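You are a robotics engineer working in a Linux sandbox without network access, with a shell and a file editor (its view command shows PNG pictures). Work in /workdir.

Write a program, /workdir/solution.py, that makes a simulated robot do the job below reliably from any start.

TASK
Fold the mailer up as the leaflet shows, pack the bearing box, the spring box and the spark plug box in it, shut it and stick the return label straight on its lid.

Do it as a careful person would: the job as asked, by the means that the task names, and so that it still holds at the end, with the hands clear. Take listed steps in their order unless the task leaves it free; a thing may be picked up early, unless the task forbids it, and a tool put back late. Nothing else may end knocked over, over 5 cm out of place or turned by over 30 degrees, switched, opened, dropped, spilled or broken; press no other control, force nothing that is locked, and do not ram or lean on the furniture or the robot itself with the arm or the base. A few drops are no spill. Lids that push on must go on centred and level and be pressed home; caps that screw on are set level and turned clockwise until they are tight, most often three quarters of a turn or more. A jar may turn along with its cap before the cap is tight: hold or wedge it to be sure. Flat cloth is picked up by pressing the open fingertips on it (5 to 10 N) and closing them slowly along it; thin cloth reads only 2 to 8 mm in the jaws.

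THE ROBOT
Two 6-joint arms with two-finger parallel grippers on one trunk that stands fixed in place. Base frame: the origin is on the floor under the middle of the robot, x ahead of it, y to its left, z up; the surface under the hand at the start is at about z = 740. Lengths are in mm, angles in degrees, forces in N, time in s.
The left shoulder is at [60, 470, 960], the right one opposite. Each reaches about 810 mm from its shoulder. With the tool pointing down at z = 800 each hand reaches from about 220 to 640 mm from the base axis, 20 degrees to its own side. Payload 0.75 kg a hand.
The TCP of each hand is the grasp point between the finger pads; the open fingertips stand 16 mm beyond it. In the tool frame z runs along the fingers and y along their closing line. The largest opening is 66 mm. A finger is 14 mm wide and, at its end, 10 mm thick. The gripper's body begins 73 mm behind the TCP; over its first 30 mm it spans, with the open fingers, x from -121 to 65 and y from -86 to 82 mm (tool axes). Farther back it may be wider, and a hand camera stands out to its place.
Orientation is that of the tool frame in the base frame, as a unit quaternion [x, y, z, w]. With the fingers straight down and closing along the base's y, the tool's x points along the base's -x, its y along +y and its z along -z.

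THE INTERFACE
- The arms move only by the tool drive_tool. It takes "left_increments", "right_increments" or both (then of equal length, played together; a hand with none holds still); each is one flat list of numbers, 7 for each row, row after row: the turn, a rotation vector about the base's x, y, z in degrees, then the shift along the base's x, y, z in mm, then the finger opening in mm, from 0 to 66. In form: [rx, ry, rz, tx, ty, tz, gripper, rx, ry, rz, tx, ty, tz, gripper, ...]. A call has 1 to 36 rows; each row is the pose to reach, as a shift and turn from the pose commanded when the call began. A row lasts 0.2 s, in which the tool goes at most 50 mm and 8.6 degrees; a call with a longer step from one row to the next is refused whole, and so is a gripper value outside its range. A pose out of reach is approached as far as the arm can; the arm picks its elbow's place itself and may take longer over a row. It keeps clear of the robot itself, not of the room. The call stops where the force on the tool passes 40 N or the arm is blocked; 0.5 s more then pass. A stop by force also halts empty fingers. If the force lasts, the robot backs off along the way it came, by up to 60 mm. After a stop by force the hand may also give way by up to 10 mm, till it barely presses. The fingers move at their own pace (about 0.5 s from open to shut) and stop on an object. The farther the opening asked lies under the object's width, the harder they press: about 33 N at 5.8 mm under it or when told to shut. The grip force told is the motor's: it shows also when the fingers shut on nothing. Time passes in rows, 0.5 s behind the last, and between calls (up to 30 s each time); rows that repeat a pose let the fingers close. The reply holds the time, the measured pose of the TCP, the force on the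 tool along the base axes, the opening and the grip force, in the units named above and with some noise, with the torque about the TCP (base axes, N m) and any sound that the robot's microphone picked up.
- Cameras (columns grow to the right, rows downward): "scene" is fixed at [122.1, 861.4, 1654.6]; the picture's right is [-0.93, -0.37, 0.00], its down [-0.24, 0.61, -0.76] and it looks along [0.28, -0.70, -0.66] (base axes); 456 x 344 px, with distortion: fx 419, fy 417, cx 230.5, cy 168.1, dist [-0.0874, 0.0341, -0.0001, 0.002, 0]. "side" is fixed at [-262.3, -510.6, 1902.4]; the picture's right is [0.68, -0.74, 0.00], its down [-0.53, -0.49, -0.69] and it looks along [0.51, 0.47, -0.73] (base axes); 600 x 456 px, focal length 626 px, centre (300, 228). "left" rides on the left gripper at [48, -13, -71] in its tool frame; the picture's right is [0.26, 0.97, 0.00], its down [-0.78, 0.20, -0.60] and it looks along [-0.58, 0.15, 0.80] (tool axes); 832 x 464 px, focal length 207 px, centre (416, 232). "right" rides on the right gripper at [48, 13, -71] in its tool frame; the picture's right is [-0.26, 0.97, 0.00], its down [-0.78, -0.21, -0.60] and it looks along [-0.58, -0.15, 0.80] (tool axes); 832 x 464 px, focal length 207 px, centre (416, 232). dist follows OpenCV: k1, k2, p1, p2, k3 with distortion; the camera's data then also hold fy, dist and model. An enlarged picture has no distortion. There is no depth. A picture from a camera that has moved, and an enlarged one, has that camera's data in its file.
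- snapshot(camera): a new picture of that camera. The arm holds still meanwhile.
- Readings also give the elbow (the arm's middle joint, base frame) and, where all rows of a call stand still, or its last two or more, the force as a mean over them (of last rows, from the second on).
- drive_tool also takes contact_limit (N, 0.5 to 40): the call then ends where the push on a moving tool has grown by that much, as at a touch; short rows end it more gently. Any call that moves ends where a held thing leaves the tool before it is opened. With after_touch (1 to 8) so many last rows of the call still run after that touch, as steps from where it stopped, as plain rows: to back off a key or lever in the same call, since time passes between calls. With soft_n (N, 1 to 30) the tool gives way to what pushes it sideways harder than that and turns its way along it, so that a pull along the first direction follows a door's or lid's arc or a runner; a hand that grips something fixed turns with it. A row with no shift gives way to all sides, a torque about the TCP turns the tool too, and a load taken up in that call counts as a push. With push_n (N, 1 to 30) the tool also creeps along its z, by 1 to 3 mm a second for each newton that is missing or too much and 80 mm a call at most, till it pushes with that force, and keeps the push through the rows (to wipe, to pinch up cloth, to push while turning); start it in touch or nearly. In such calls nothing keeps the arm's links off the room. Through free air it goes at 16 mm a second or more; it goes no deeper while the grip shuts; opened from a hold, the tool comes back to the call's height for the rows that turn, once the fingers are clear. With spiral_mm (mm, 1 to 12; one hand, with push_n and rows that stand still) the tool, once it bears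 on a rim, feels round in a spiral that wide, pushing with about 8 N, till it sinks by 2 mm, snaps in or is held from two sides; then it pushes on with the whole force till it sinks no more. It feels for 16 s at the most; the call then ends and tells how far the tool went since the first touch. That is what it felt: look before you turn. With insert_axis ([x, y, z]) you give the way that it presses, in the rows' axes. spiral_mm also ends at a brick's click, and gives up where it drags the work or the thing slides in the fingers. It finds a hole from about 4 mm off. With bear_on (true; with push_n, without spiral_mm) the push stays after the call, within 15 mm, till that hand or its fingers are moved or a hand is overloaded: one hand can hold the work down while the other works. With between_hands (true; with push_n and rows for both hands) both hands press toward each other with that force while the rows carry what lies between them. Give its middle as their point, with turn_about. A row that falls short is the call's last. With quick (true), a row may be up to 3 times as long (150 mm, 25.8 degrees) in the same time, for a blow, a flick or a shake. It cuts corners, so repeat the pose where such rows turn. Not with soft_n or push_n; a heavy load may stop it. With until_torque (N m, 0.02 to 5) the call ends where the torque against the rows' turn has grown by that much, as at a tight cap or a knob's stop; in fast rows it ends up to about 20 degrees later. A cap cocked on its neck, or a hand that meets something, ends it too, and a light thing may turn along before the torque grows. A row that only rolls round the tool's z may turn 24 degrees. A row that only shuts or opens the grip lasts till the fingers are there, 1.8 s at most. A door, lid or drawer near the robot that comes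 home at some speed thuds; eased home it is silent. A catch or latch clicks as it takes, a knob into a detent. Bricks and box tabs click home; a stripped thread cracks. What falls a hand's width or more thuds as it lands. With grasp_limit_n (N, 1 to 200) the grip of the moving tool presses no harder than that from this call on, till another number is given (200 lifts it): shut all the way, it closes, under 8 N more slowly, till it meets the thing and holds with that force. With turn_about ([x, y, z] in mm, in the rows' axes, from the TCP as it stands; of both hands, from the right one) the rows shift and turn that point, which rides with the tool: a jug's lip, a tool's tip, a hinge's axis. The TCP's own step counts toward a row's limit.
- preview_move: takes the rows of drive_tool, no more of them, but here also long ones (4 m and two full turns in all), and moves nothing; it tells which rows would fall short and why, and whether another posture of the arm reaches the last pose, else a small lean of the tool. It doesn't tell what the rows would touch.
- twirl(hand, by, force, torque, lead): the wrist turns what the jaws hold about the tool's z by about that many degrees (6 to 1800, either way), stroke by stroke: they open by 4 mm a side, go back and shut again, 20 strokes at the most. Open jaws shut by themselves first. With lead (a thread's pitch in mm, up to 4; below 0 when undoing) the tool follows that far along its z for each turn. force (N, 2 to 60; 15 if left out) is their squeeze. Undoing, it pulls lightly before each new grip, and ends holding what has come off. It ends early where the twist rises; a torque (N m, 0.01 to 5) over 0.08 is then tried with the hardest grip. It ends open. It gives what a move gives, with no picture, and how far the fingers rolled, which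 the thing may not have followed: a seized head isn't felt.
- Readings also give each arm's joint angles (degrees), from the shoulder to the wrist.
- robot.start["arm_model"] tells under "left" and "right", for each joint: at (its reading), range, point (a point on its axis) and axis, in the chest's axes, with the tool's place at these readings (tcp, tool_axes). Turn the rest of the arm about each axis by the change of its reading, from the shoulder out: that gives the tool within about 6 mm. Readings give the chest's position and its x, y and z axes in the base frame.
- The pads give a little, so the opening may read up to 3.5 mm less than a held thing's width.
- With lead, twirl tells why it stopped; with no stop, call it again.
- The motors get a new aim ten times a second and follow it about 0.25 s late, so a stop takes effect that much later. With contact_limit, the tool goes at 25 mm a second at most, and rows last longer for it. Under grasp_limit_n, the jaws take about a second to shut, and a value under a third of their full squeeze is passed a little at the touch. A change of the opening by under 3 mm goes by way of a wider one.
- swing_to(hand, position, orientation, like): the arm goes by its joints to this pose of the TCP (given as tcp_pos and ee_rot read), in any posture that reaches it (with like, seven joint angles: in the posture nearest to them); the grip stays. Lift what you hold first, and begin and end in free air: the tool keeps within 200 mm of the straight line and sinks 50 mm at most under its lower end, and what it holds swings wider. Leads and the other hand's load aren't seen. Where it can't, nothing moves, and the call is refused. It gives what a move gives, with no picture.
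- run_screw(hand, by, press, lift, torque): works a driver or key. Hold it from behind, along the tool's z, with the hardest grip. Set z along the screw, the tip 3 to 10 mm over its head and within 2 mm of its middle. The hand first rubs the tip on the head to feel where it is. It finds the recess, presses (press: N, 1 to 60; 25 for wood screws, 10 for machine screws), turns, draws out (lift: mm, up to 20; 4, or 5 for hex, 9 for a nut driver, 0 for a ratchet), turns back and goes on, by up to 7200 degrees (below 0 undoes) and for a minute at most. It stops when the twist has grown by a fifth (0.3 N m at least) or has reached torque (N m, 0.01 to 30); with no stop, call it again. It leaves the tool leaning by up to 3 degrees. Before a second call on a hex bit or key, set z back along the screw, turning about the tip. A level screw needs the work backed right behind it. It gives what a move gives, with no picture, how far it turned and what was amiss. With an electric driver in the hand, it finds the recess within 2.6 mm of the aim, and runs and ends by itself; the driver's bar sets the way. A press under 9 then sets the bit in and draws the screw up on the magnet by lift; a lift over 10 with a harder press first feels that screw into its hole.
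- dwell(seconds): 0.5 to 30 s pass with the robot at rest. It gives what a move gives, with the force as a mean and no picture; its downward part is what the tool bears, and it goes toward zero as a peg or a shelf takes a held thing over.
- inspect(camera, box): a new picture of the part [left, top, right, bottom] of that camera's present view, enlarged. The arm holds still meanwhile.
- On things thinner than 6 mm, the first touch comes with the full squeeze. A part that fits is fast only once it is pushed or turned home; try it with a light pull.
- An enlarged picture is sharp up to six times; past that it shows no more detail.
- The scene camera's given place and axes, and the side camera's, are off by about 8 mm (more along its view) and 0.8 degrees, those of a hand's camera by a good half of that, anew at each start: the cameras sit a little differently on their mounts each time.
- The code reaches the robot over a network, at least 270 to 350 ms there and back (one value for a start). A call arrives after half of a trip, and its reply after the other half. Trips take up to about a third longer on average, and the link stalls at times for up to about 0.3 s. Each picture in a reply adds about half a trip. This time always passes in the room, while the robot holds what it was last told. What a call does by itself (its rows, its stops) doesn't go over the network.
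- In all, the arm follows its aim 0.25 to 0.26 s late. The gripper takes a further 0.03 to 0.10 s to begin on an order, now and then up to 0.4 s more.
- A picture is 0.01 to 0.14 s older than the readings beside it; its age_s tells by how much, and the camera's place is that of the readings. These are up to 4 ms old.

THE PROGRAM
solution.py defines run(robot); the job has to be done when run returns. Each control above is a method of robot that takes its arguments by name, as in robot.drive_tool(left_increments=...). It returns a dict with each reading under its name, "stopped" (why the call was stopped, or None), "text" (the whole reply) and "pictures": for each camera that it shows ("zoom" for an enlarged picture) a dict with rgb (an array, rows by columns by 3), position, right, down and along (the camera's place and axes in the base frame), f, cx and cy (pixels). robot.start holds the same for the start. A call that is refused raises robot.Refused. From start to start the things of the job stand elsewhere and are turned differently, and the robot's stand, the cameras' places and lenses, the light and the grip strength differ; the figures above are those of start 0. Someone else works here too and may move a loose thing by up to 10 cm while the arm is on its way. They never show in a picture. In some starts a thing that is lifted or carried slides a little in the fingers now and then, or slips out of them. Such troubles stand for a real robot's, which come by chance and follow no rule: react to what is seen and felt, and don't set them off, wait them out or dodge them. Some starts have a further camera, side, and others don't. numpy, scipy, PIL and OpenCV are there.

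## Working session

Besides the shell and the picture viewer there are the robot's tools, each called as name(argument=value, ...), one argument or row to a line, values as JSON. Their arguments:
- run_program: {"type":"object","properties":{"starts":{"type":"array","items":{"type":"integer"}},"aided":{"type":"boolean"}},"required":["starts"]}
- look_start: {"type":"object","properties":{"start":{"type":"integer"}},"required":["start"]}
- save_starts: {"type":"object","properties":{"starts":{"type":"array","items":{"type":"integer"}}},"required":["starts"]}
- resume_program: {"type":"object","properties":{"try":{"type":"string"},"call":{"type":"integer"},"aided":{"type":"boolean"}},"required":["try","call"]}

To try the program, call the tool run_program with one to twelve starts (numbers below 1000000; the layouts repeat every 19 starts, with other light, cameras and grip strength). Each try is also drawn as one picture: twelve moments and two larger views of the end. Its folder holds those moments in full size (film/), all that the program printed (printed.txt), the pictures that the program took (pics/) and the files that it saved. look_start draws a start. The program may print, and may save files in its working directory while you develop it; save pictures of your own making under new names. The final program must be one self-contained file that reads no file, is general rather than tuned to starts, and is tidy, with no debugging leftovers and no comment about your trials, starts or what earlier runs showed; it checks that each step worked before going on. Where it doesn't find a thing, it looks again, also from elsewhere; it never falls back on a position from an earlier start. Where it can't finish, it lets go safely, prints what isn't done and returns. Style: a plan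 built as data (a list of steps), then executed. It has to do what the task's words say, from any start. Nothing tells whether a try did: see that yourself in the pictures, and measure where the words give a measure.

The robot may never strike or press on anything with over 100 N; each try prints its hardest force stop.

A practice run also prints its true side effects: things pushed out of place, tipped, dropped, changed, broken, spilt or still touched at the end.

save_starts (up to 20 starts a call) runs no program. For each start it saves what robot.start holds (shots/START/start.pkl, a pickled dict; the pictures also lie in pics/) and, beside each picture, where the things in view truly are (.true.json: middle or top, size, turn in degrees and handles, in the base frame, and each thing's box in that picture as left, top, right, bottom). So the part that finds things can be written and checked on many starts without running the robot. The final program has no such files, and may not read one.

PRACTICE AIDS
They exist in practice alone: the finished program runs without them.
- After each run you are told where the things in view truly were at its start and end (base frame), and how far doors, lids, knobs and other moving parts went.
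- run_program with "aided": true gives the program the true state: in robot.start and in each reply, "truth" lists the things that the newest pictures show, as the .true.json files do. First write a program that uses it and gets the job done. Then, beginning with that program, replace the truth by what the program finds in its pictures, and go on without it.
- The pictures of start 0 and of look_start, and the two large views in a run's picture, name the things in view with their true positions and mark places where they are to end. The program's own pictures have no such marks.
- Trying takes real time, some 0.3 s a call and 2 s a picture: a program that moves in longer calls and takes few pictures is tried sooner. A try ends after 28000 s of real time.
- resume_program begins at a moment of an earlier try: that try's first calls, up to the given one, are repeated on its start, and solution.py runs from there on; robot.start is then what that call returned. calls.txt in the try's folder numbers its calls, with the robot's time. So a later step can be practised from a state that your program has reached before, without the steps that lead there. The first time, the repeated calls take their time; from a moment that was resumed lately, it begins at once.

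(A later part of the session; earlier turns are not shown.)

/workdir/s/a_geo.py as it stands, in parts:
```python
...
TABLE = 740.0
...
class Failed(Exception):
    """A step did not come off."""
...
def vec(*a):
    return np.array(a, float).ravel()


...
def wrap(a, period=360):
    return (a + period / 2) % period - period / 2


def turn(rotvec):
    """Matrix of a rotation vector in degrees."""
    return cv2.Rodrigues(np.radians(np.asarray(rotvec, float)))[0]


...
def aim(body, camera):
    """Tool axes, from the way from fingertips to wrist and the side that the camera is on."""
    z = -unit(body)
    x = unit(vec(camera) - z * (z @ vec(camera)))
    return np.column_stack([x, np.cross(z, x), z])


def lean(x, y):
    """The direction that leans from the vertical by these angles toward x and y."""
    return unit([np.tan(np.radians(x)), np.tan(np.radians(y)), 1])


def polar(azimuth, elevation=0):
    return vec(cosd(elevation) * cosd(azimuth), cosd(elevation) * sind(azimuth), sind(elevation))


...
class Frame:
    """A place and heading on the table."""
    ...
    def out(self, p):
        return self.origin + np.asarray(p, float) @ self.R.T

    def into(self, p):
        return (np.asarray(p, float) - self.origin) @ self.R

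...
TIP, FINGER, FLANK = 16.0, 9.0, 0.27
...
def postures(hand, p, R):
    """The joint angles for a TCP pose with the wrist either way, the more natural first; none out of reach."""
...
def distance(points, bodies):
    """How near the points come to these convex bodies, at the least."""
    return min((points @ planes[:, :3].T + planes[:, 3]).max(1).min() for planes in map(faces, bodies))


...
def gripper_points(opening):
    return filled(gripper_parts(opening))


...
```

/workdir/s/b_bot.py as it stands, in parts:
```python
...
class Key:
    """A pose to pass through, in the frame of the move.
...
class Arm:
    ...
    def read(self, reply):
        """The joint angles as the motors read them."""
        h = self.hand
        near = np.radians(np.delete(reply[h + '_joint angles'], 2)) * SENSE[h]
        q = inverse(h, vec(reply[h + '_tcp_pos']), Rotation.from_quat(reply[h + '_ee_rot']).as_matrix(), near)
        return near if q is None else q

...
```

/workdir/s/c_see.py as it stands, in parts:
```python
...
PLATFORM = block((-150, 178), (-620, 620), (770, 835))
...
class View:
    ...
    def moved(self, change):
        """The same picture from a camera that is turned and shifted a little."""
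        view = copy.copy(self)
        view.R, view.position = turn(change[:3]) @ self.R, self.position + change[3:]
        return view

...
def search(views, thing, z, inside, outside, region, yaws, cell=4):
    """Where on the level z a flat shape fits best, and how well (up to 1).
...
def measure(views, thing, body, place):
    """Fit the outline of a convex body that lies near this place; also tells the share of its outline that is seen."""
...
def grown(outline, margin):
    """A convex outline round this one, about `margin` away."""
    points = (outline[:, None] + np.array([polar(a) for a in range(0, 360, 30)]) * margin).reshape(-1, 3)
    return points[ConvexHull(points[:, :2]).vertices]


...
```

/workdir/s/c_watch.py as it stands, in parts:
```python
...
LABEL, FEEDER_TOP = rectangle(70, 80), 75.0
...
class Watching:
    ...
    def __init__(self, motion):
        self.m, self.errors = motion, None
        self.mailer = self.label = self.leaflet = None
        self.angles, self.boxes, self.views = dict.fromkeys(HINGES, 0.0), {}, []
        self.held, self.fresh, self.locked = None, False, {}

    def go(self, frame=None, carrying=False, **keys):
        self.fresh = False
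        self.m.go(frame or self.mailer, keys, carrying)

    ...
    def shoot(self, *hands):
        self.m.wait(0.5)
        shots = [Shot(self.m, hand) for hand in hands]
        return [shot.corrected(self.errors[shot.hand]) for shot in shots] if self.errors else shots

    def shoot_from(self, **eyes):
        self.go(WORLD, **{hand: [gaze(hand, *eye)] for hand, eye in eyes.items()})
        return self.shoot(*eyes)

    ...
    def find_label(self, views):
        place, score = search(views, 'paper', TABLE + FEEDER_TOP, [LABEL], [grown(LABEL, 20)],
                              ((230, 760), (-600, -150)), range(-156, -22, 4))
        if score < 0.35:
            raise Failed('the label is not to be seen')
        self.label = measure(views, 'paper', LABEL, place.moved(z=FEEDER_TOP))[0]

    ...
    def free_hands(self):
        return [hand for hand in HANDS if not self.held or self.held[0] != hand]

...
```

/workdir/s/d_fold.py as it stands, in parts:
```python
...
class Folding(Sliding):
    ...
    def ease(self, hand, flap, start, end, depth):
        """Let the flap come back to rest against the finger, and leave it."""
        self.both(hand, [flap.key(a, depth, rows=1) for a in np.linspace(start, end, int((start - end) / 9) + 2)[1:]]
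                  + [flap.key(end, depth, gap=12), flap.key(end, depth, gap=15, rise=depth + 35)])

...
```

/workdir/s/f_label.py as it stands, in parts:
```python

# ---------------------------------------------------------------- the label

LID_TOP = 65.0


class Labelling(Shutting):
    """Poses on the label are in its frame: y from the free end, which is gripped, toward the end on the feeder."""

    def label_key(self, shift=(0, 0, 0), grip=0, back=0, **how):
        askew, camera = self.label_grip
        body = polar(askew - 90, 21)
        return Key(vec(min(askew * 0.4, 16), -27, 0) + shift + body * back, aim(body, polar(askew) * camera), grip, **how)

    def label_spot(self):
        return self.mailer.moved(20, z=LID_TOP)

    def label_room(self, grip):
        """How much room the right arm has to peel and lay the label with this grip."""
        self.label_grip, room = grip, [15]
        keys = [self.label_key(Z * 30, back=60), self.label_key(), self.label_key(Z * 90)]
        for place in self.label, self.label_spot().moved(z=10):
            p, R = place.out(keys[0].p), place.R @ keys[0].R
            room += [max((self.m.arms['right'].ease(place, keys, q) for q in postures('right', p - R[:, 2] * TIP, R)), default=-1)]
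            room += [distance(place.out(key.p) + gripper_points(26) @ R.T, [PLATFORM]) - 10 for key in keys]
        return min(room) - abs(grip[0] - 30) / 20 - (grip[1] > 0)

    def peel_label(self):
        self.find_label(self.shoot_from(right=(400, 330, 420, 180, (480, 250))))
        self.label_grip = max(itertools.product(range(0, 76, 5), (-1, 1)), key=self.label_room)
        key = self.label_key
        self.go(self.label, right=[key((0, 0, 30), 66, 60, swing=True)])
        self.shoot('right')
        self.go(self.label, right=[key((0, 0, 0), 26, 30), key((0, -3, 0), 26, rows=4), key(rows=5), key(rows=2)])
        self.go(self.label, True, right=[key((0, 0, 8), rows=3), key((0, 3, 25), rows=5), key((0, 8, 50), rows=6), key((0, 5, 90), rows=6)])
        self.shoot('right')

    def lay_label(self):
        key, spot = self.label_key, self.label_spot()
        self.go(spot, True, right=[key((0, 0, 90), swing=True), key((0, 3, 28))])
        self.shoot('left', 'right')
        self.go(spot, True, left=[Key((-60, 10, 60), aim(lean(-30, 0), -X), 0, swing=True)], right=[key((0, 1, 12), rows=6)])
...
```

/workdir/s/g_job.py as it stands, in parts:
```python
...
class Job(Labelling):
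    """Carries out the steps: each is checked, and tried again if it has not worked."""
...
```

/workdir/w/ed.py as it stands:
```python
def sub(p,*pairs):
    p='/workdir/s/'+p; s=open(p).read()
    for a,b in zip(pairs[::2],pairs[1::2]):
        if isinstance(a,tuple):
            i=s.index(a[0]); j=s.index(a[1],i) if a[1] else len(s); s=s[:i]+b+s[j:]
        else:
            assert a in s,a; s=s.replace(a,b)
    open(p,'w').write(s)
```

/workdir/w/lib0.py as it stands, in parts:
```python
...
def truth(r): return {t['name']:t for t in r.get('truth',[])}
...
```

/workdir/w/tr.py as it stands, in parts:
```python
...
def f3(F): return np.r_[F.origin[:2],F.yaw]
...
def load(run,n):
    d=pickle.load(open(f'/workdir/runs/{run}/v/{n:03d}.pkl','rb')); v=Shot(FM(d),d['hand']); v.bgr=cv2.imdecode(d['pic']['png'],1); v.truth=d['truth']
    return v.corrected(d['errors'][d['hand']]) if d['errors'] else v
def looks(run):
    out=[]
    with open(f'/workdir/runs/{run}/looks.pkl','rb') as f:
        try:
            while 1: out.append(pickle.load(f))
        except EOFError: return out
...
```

View /tmp/a.png

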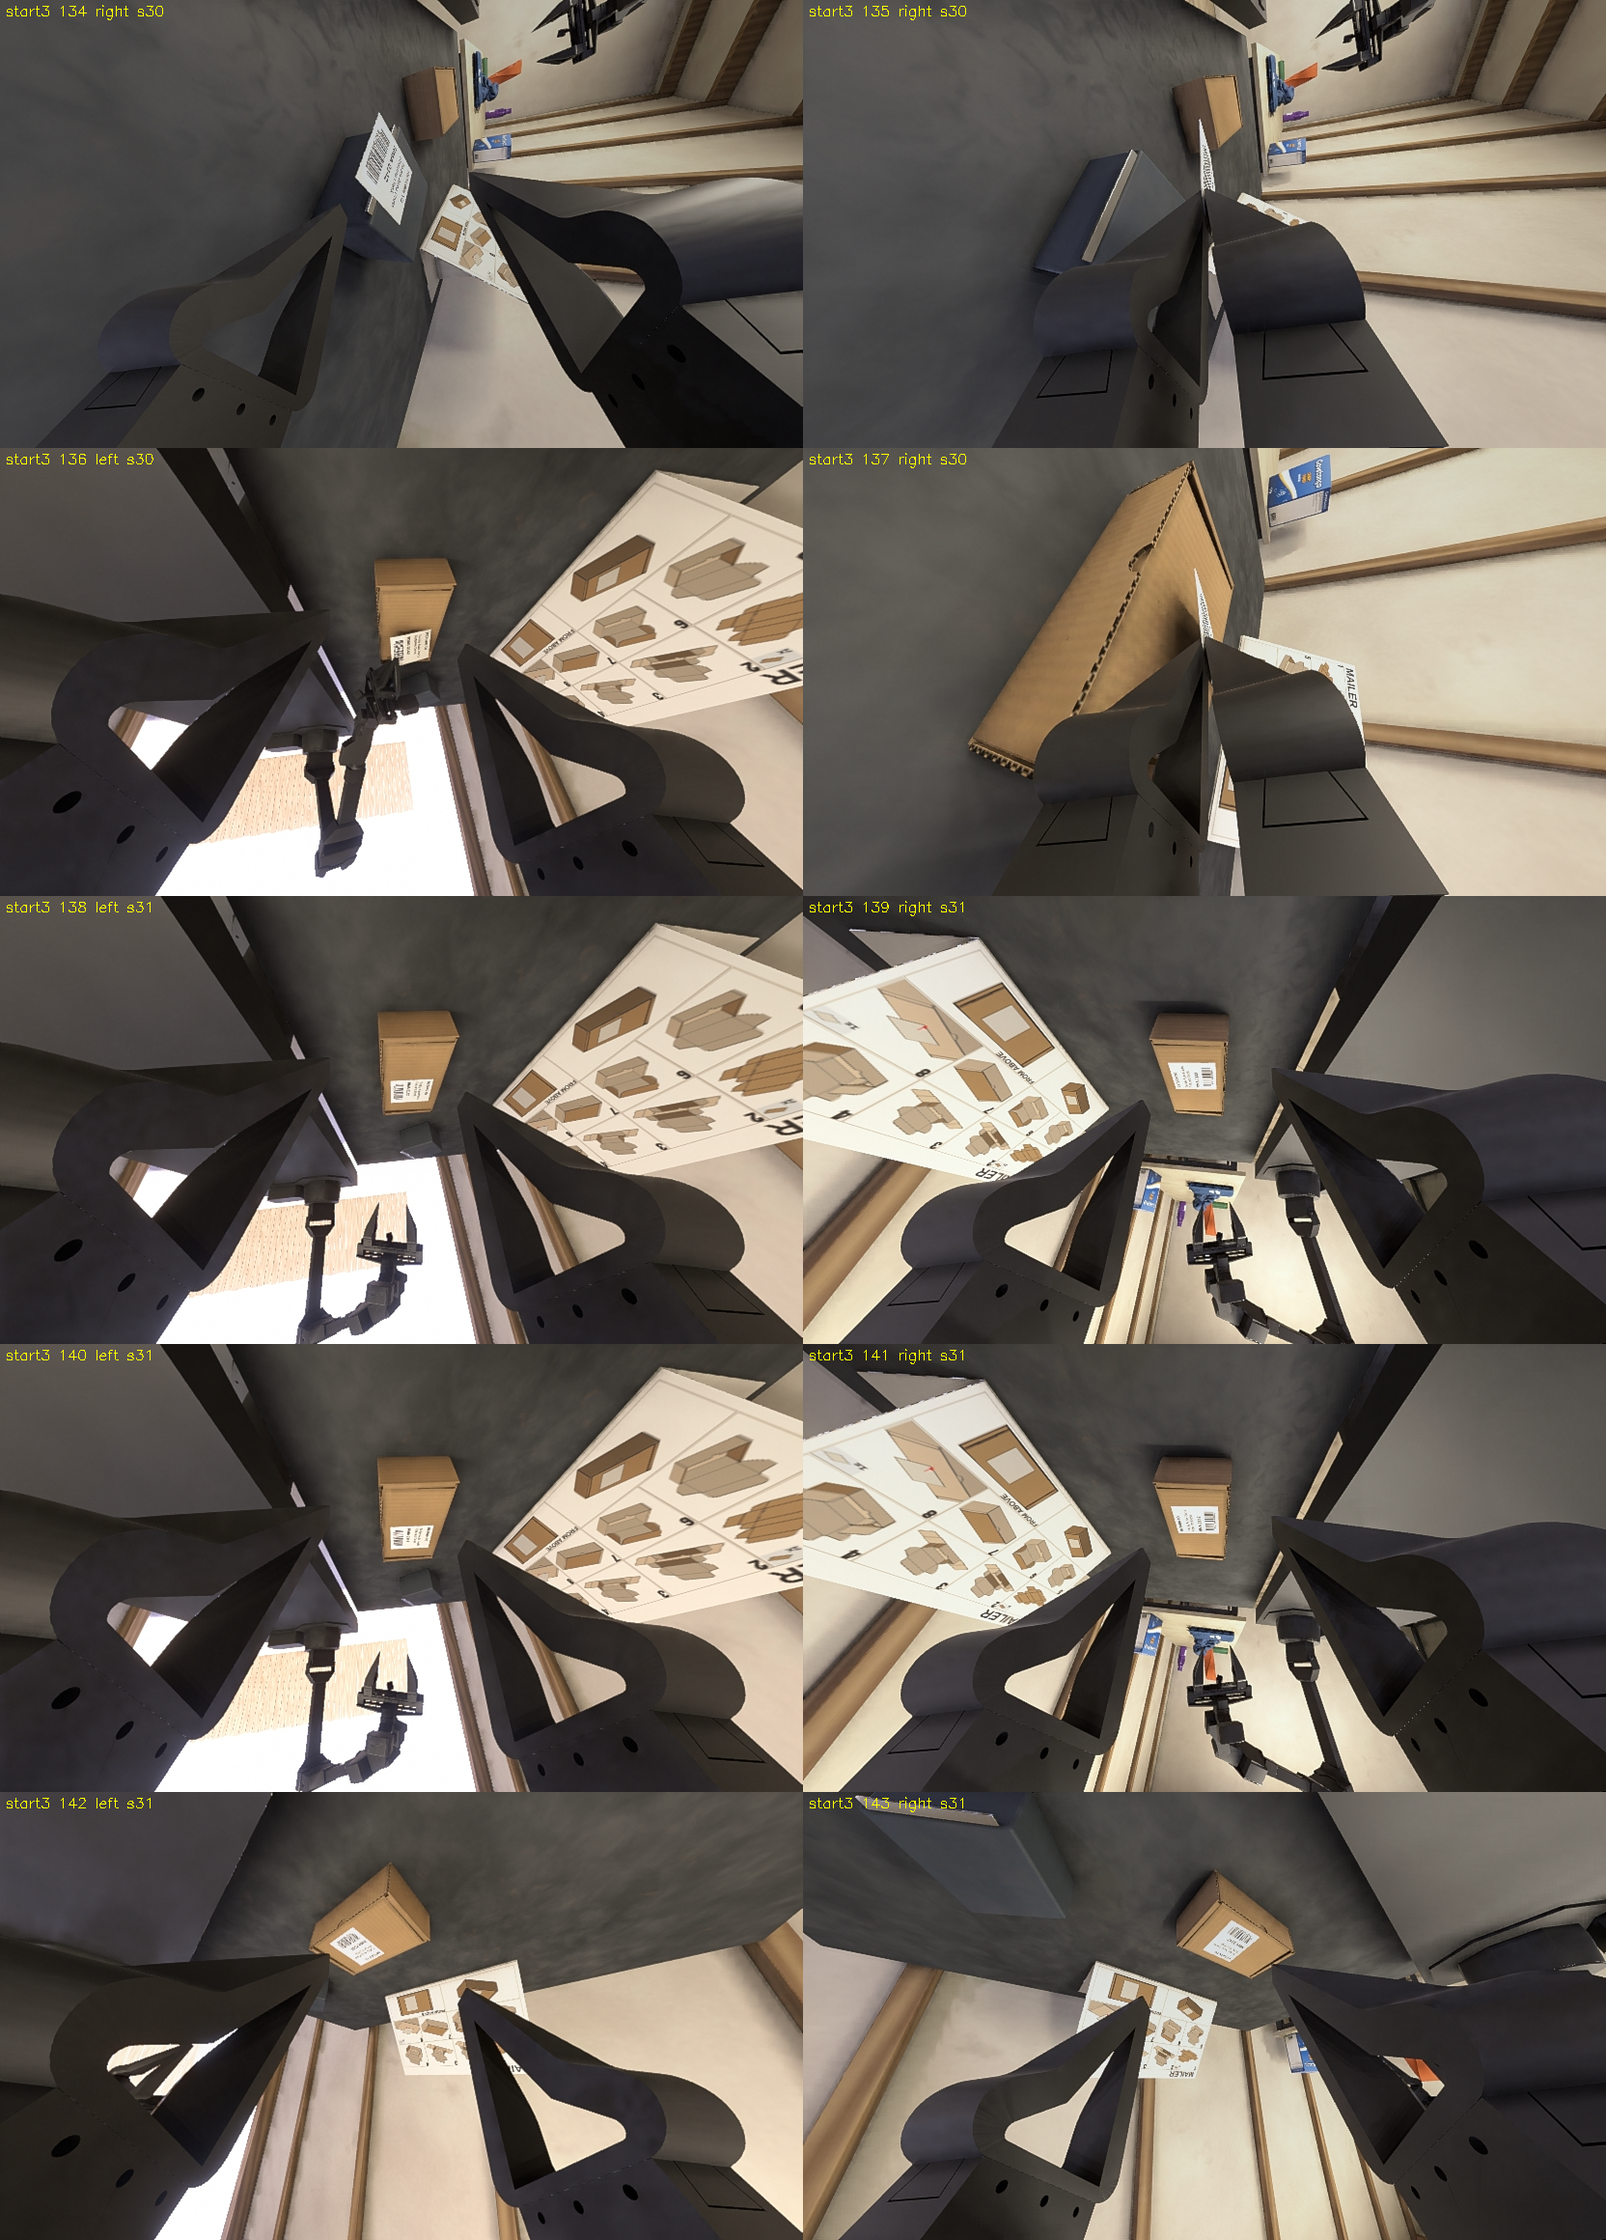

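```bash
cd /workdir; cp -r s old/s_069; python3 - <<'E' || exit
exec(open('w/ed.py').read())
open('s/f_label.py','w').write('''

# ---------------------------------------------------------------- the label

LID_TOP, JAW_SLOPE, HOVER = 65.0, 21.0, 45.0


class Labelling(Shutting):
    """Poses on the label are in its frame: y from the free end, which is gripped, toward the end on the feeder."""

    label_grip = None

    def label_key(self, shift=(0, 0, 0), grip=0, back=0, **how):
        askew, camera = self.label_grip
        body = polar(askew - 90, JAW_SLOPE)
        return Key(vec(min(askew * 0.4, 16), -27, 0) + shift + body * back, aim(body, polar(askew) * camera), grip, **how)

    def label_spot(self):
        return self.mailer.moved(20, z=LID_TOP)

    def label_room(self, grip):
        """How much room the right arm has to peel and lay the label with this grip."""
        self.label_grip, room = grip, [15]
        keys = [self.label_key(Z * 30, back=60), self.label_key(), self.label_key(Z * 90)]
        for place in self.label, self.label_spot().moved(z=10):
            p, R = place.out(keys[0].p), place.R @ keys[0].R
            room += [max((self.m.arms['right'].ease(place, keys, q) for q in postures('right', p - R[:, 2] * TIP, R)), default=-1)]
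            room += [distance(place.out(key.p) + gripper_points(26) @ R.T, [PLATFORM]) - 10 for key in keys]
        return min(room) - abs(grip[0] - 30) / 20 - (grip[1] > 0)

    def sight_label(self, views, place, body=LABEL, slack=25):
        """Shift and turn of the label from this place, or None if the pictures do not show it there."""
        x, y, z = place.out(body).mean(0)
        rough, score = search(views, 'paper', z, [body], [grown(body, 15)], ((x - slack, x + slack), (y - slack, y + slack)),
                              place.yaw + np.arange(-slack, slack + 1, 3), 2)
        found, seen = measure(views, 'paper', body, rough.moved(z=place.origin[2] - TABLE))
        return vec(*place.into(found.origin)[:2], wrap(found.yaw - place.yaw)) if score > 0.3 and seen > 0.3 else None

    def from_above(self):
        x, y, _ = self.label_spot().origin
        return self.shoot_from(left=(x, y, LID_TOP + 235, -90, (x, y)))

    def peel_label(self):
        self.find_label(self.shoot_from(right=(400, 330, 420, 180, (480, 250))))
        self.label_grip = max(itertools.product(range(0, 76, 5), (-1, 1)), key=self.label_room)
        key = self.label_key
        self.go(self.label, right=[key((0, 0, 30), 66, 60, swing=True)])
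        miss = self.sight_label(self.shoot('right'), self.label)
        if miss is None or abs(miss).max() > 12:
            raise Failed('the label is not where it was')
        self.go(self.label, right=[key((0, 0, 0), 26, 30), key((0, -3, 0), 26, rows=4), key(rows=5), key(rows=2)])
        self.go(self.label, True, right=[key((0, 0, 8), rows=3), key((0, 3, 25), rows=5), key((0, 8, 50), rows=6), key((0, 5, 90), rows=6)])
        self.loads['right'] = 'label'

    def aim_label(self):
        """Hold the label over the lid and see how it sits in the jaws; tells the frame that will put it on its spot."""
        key, spot = self.label_key, self.label_spot()
        pivot, axis = key().p, polar(self.label_grip[0])
        hanging = (LABEL - pivot) @ turn(-axis * JAW_SLOPE).T + pivot
        self.go(spot, True, right=[key((0, 0, 90), swing=True), key((0, 0, HOVER))])
        aimed = spot
        for _ in range(3):
            miss = self.sight_label(self.from_above(), spot.moved(z=HOVER), hanging)
            if miss is None:
                del self.loads['right']
                raise Failed('the label is not between the jaws')
            if abs(miss[:2]).max() < 4 and abs(miss[2]) < 2:
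                break
            aimed = aimed.moved(yaw=-miss[2]).moved(*-miss[:2])
            self.go(aimed, True, right=[key((0, 0, HOVER), rows=4)])
        return aimed

    def lay_label(self):
        """The right hand lowers the label; the left pins its far end while the right slips off."""
        key, spot, aimed = self.label_key, self.label_spot(), self.aim_label()
        self.go(spot, True, left=[Key((-60, 10, 70), aim(lean(-30, 0), -X), 0, swing=True)])
        self.go(aimed, True, right=[key((0, 3, 28), rows=3), key((0, 1, 12), rows=6)])
        self.go(spot, left=[Key((0, 22, 20)), Key((0, 22, 2), rows=3), Key(push=-Z * 8, rows=3)])
        del self.loads['right']
        self.go(aimed, right=[key((0, 1, 16), 10, rows=3), key((0, 1, 16), 10, 10, rows=5), key((0, 1, 8), 10, 32, rows=6)])
        self.go(spot, right=[key((0, 0, 80), 10, 40)], left=[Key(rows=2), Key((0, 22, 15)), Key((-60, 10, 60))])

    def stick_label(self):
        if self.sight_label(self.views, self.label_spot()) is None or self.loads:
            if not self.loads:
                self.peel_label()
            self.lay_label()

    def label_on_lid(self):
        miss = self.sight_label(self.from_above(), self.label_spot())
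        if miss is None:
            raise Failed('the label is not on the lid')
        return miss

    def press_label(self):
        """Dab the label down all over, and see that it lies straight."""
        R, keys = aim(lean(-15, 0), -X), []
        for y, x in itertools.product((26, 0, -26), (0, -22, 22)):
            keys += [Key((x, y, 12), R), Key((x, y, 2), rows=2), Key(push=-Z * 7, rows=2), Key(push=-Z * 7, rows=1), Key((x, y, 12), rows=2)]
        self.go(self.label_spot().moved(*self.label_on_lid()), left=[Key((0, 26, 60), R, 0, swing=True), *keys, Key((-30, 0, 70))])
        askew = self.label_on_lid()[2]
        if abs(askew) > 5:
            raise Failed(f'the label lies {abs(askew):.0f} degrees askew')
''')
sub('c_watch.py','self.held, self.fresh, self.locked = None, False, {}','self.held, self.fresh, self.locked, self.loads = None, False, {}, {}',
'if not self.held or self.held[0] != hand]','if hand not in self.loads and not (self.held and self.held[0] == hand)]')
E
cat > w/t.py <<'E'
exec(open('/workdir/w/tr.py').read())
import os
for run in ('064_start0','064_start15','066_start3','066_start6'):
    LL=looks(run); j=Job(None); j.mailer=Frame(*LL[-1]['got'][0]); n=LL[-2]['pics'][0]
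    for L in LL[-3:]:
        V=[load(run,k) for k in L['pics']]; j.mailer=Frame(*L['got'][0])
        T={k:t for v in V for k,t in v.truth.items() if 'label' in k}
        print(run,L['pics'],j.sight_label(V,j.label_spot()),[j.sight_label([v],j.label_spot()) for v in V],[(k,t['centre'],t.get('yaw')) for k,t in T.items()],f3(j.mailer))
    S=pickle.load(open(f'runs/{run}/state31.pkl','rb'))['job']; j.label=Frame(*S['label'][1:]); j.label_grip=S['label_grip']
    print('  feeder',j.label_grip,[j.sight_label([load(run,k)],j.label) for k in (n-5,n-4)])
    pivot, axis = j.label_key().p, polar(j.label_grip[0]); hanging = (LABEL - pivot) @ turn(-axis * JAW_SLOPE).T + pivot
    print('  hover',hanging[:,2],j.sight_label([load(run,n-2)],j.label_spot().moved(0,3,0,30),hanging))
E
python3 w/t.py
```

```text
064_start0 [120, 121] None [None, None] [('return label', [554.0, -312.0, 815.0], -120.0)] [372.6  24.9 -87.3]
064_start0 [127, 128] [ 3.   2.7 -2.3] [array([ 0.6,  2.9, -3.6]), array([ 3.9,  2.6, -1.9])] [('return label', [384.0, 1.0, 804.0], -90.0)] [373.   24.2 -87.4]
064_start0 [129, 130, 131, 132] [ 2.8  1.6 -2.4] [array([ 0.3,  2.1, -3.8]), array([ 4. ,  1.6, -2. ]), array([ 0.6,  1.6, -3.9]), array([ 3.7,  1.2, -1.8])] [('return label', [385.0, 0.0, 804.0], -90.0)] [374.9  23.1 -87.3]
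  feeder (60, -1) [array([-0.,  0., -0.]), array([-0.5,  0.3,  0.4])]
  hover [-13.5   8.2  -6.1 -27.8] [-6.9  0.2 -1.5]
064_start15 [128, 129] None [None, None] [('return label', [596.0, -289.0, 815.0], -100.0)] [367.7  21.5 -89.9]
064_start15 [135, 136] [5.5 1.7 0.7] [array([ 2.8,  1.1, -0. ]), array([6.5, 2. , 1. ])] [('return label', [370.0, -5.0, 804.0], -90.0)] [368.6  20.8 -89.9]
064_start15 [137, 138, 139, 140] [6.1 0.8 1.5] [array([ 2.3,  0.5, -0. ]), array([6.9, 1.3, 1.4]), array([ 2.7,  0. , -0.2]), array([6.9, 0.7, 1.6])] [('return label', [371.0, -7.0, 804.0], -90.0)] [370.3  19.3 -90.1]
  feeder (65, -1) [array([0., 0., 0.]), array([-0.1,  1. , -0.1])]
  hover [-14.6   8.1  -4.  -26.7] [-5.7 -3.8 -1.6]
066_start3 [131, 132] None [None, None] [('return label', [402.0, -305.0, 815.0], -61.0)] [372.1  68.5 -90.4]
066_start3 [138, 139] [ 4.  -1.5  1.7] [array([ 1.4, -1.8,  0.7]), array([ 5. , -1.3,  2. ])] [('return label', [372.0, 42.0, 804.0], -89.0)] [372.7  67.9 -90.4]
066_start3 [140, 141, 142, 143] [ 3.9 -2.5  1.8] [array([ 1.2, -2.4,  0.4]), array([ 5.3, -2.2,  2.5]), array([ 1.3, -3.2,  0.7]), array([ 4.9, -2.6,  2.2])] [('return label', [372.0, 43.0, 804.0], -89.0)] [372.9  68.5 -90.5]
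  feeder (65, -1) [array([ 0.,  0., -0.]), array([-0.2,  0.6,  0.5])]
  hover [-14.6   8.1  -4.  -26.7] [-0.9 -3.1  1.8]
066_start6 [133, 134] None [None, None] [('return label', [469.0, -239.0, 815.0], -91.0)] [371.   79.8 -90.7]
066_start6 [140, 141] [ 3.2  4.3 -1.1] [array([ 2.4,  4.1, -2.2]), array([ 3.8,  4.3, -0.4])] [('return label', [378.0, 53.0, 805.0], -92.0)] [371.7  79.  -90.6]
066_start6 [142, 143, 144, 145] [ 3.6  3.4 -0.9] [array([ 1.7,  3.2, -1.9]), array([ 4.8,  3.8, -0.7]), array([ 1.8,  2.4, -2.5]), array([ 4.5,  3.1, -0.5])] [('return label', [379.0, 52.0, 804.0], -92.0)] [372.7  78.7 -90.7]
  feeder (65, -1) [array([0., 0., 0.]), array([-1. ,  0.7,  0.3])]
  hover [-14.6   8.1  -4.  -26.7] [-5.9  0.5 -1.7]
```

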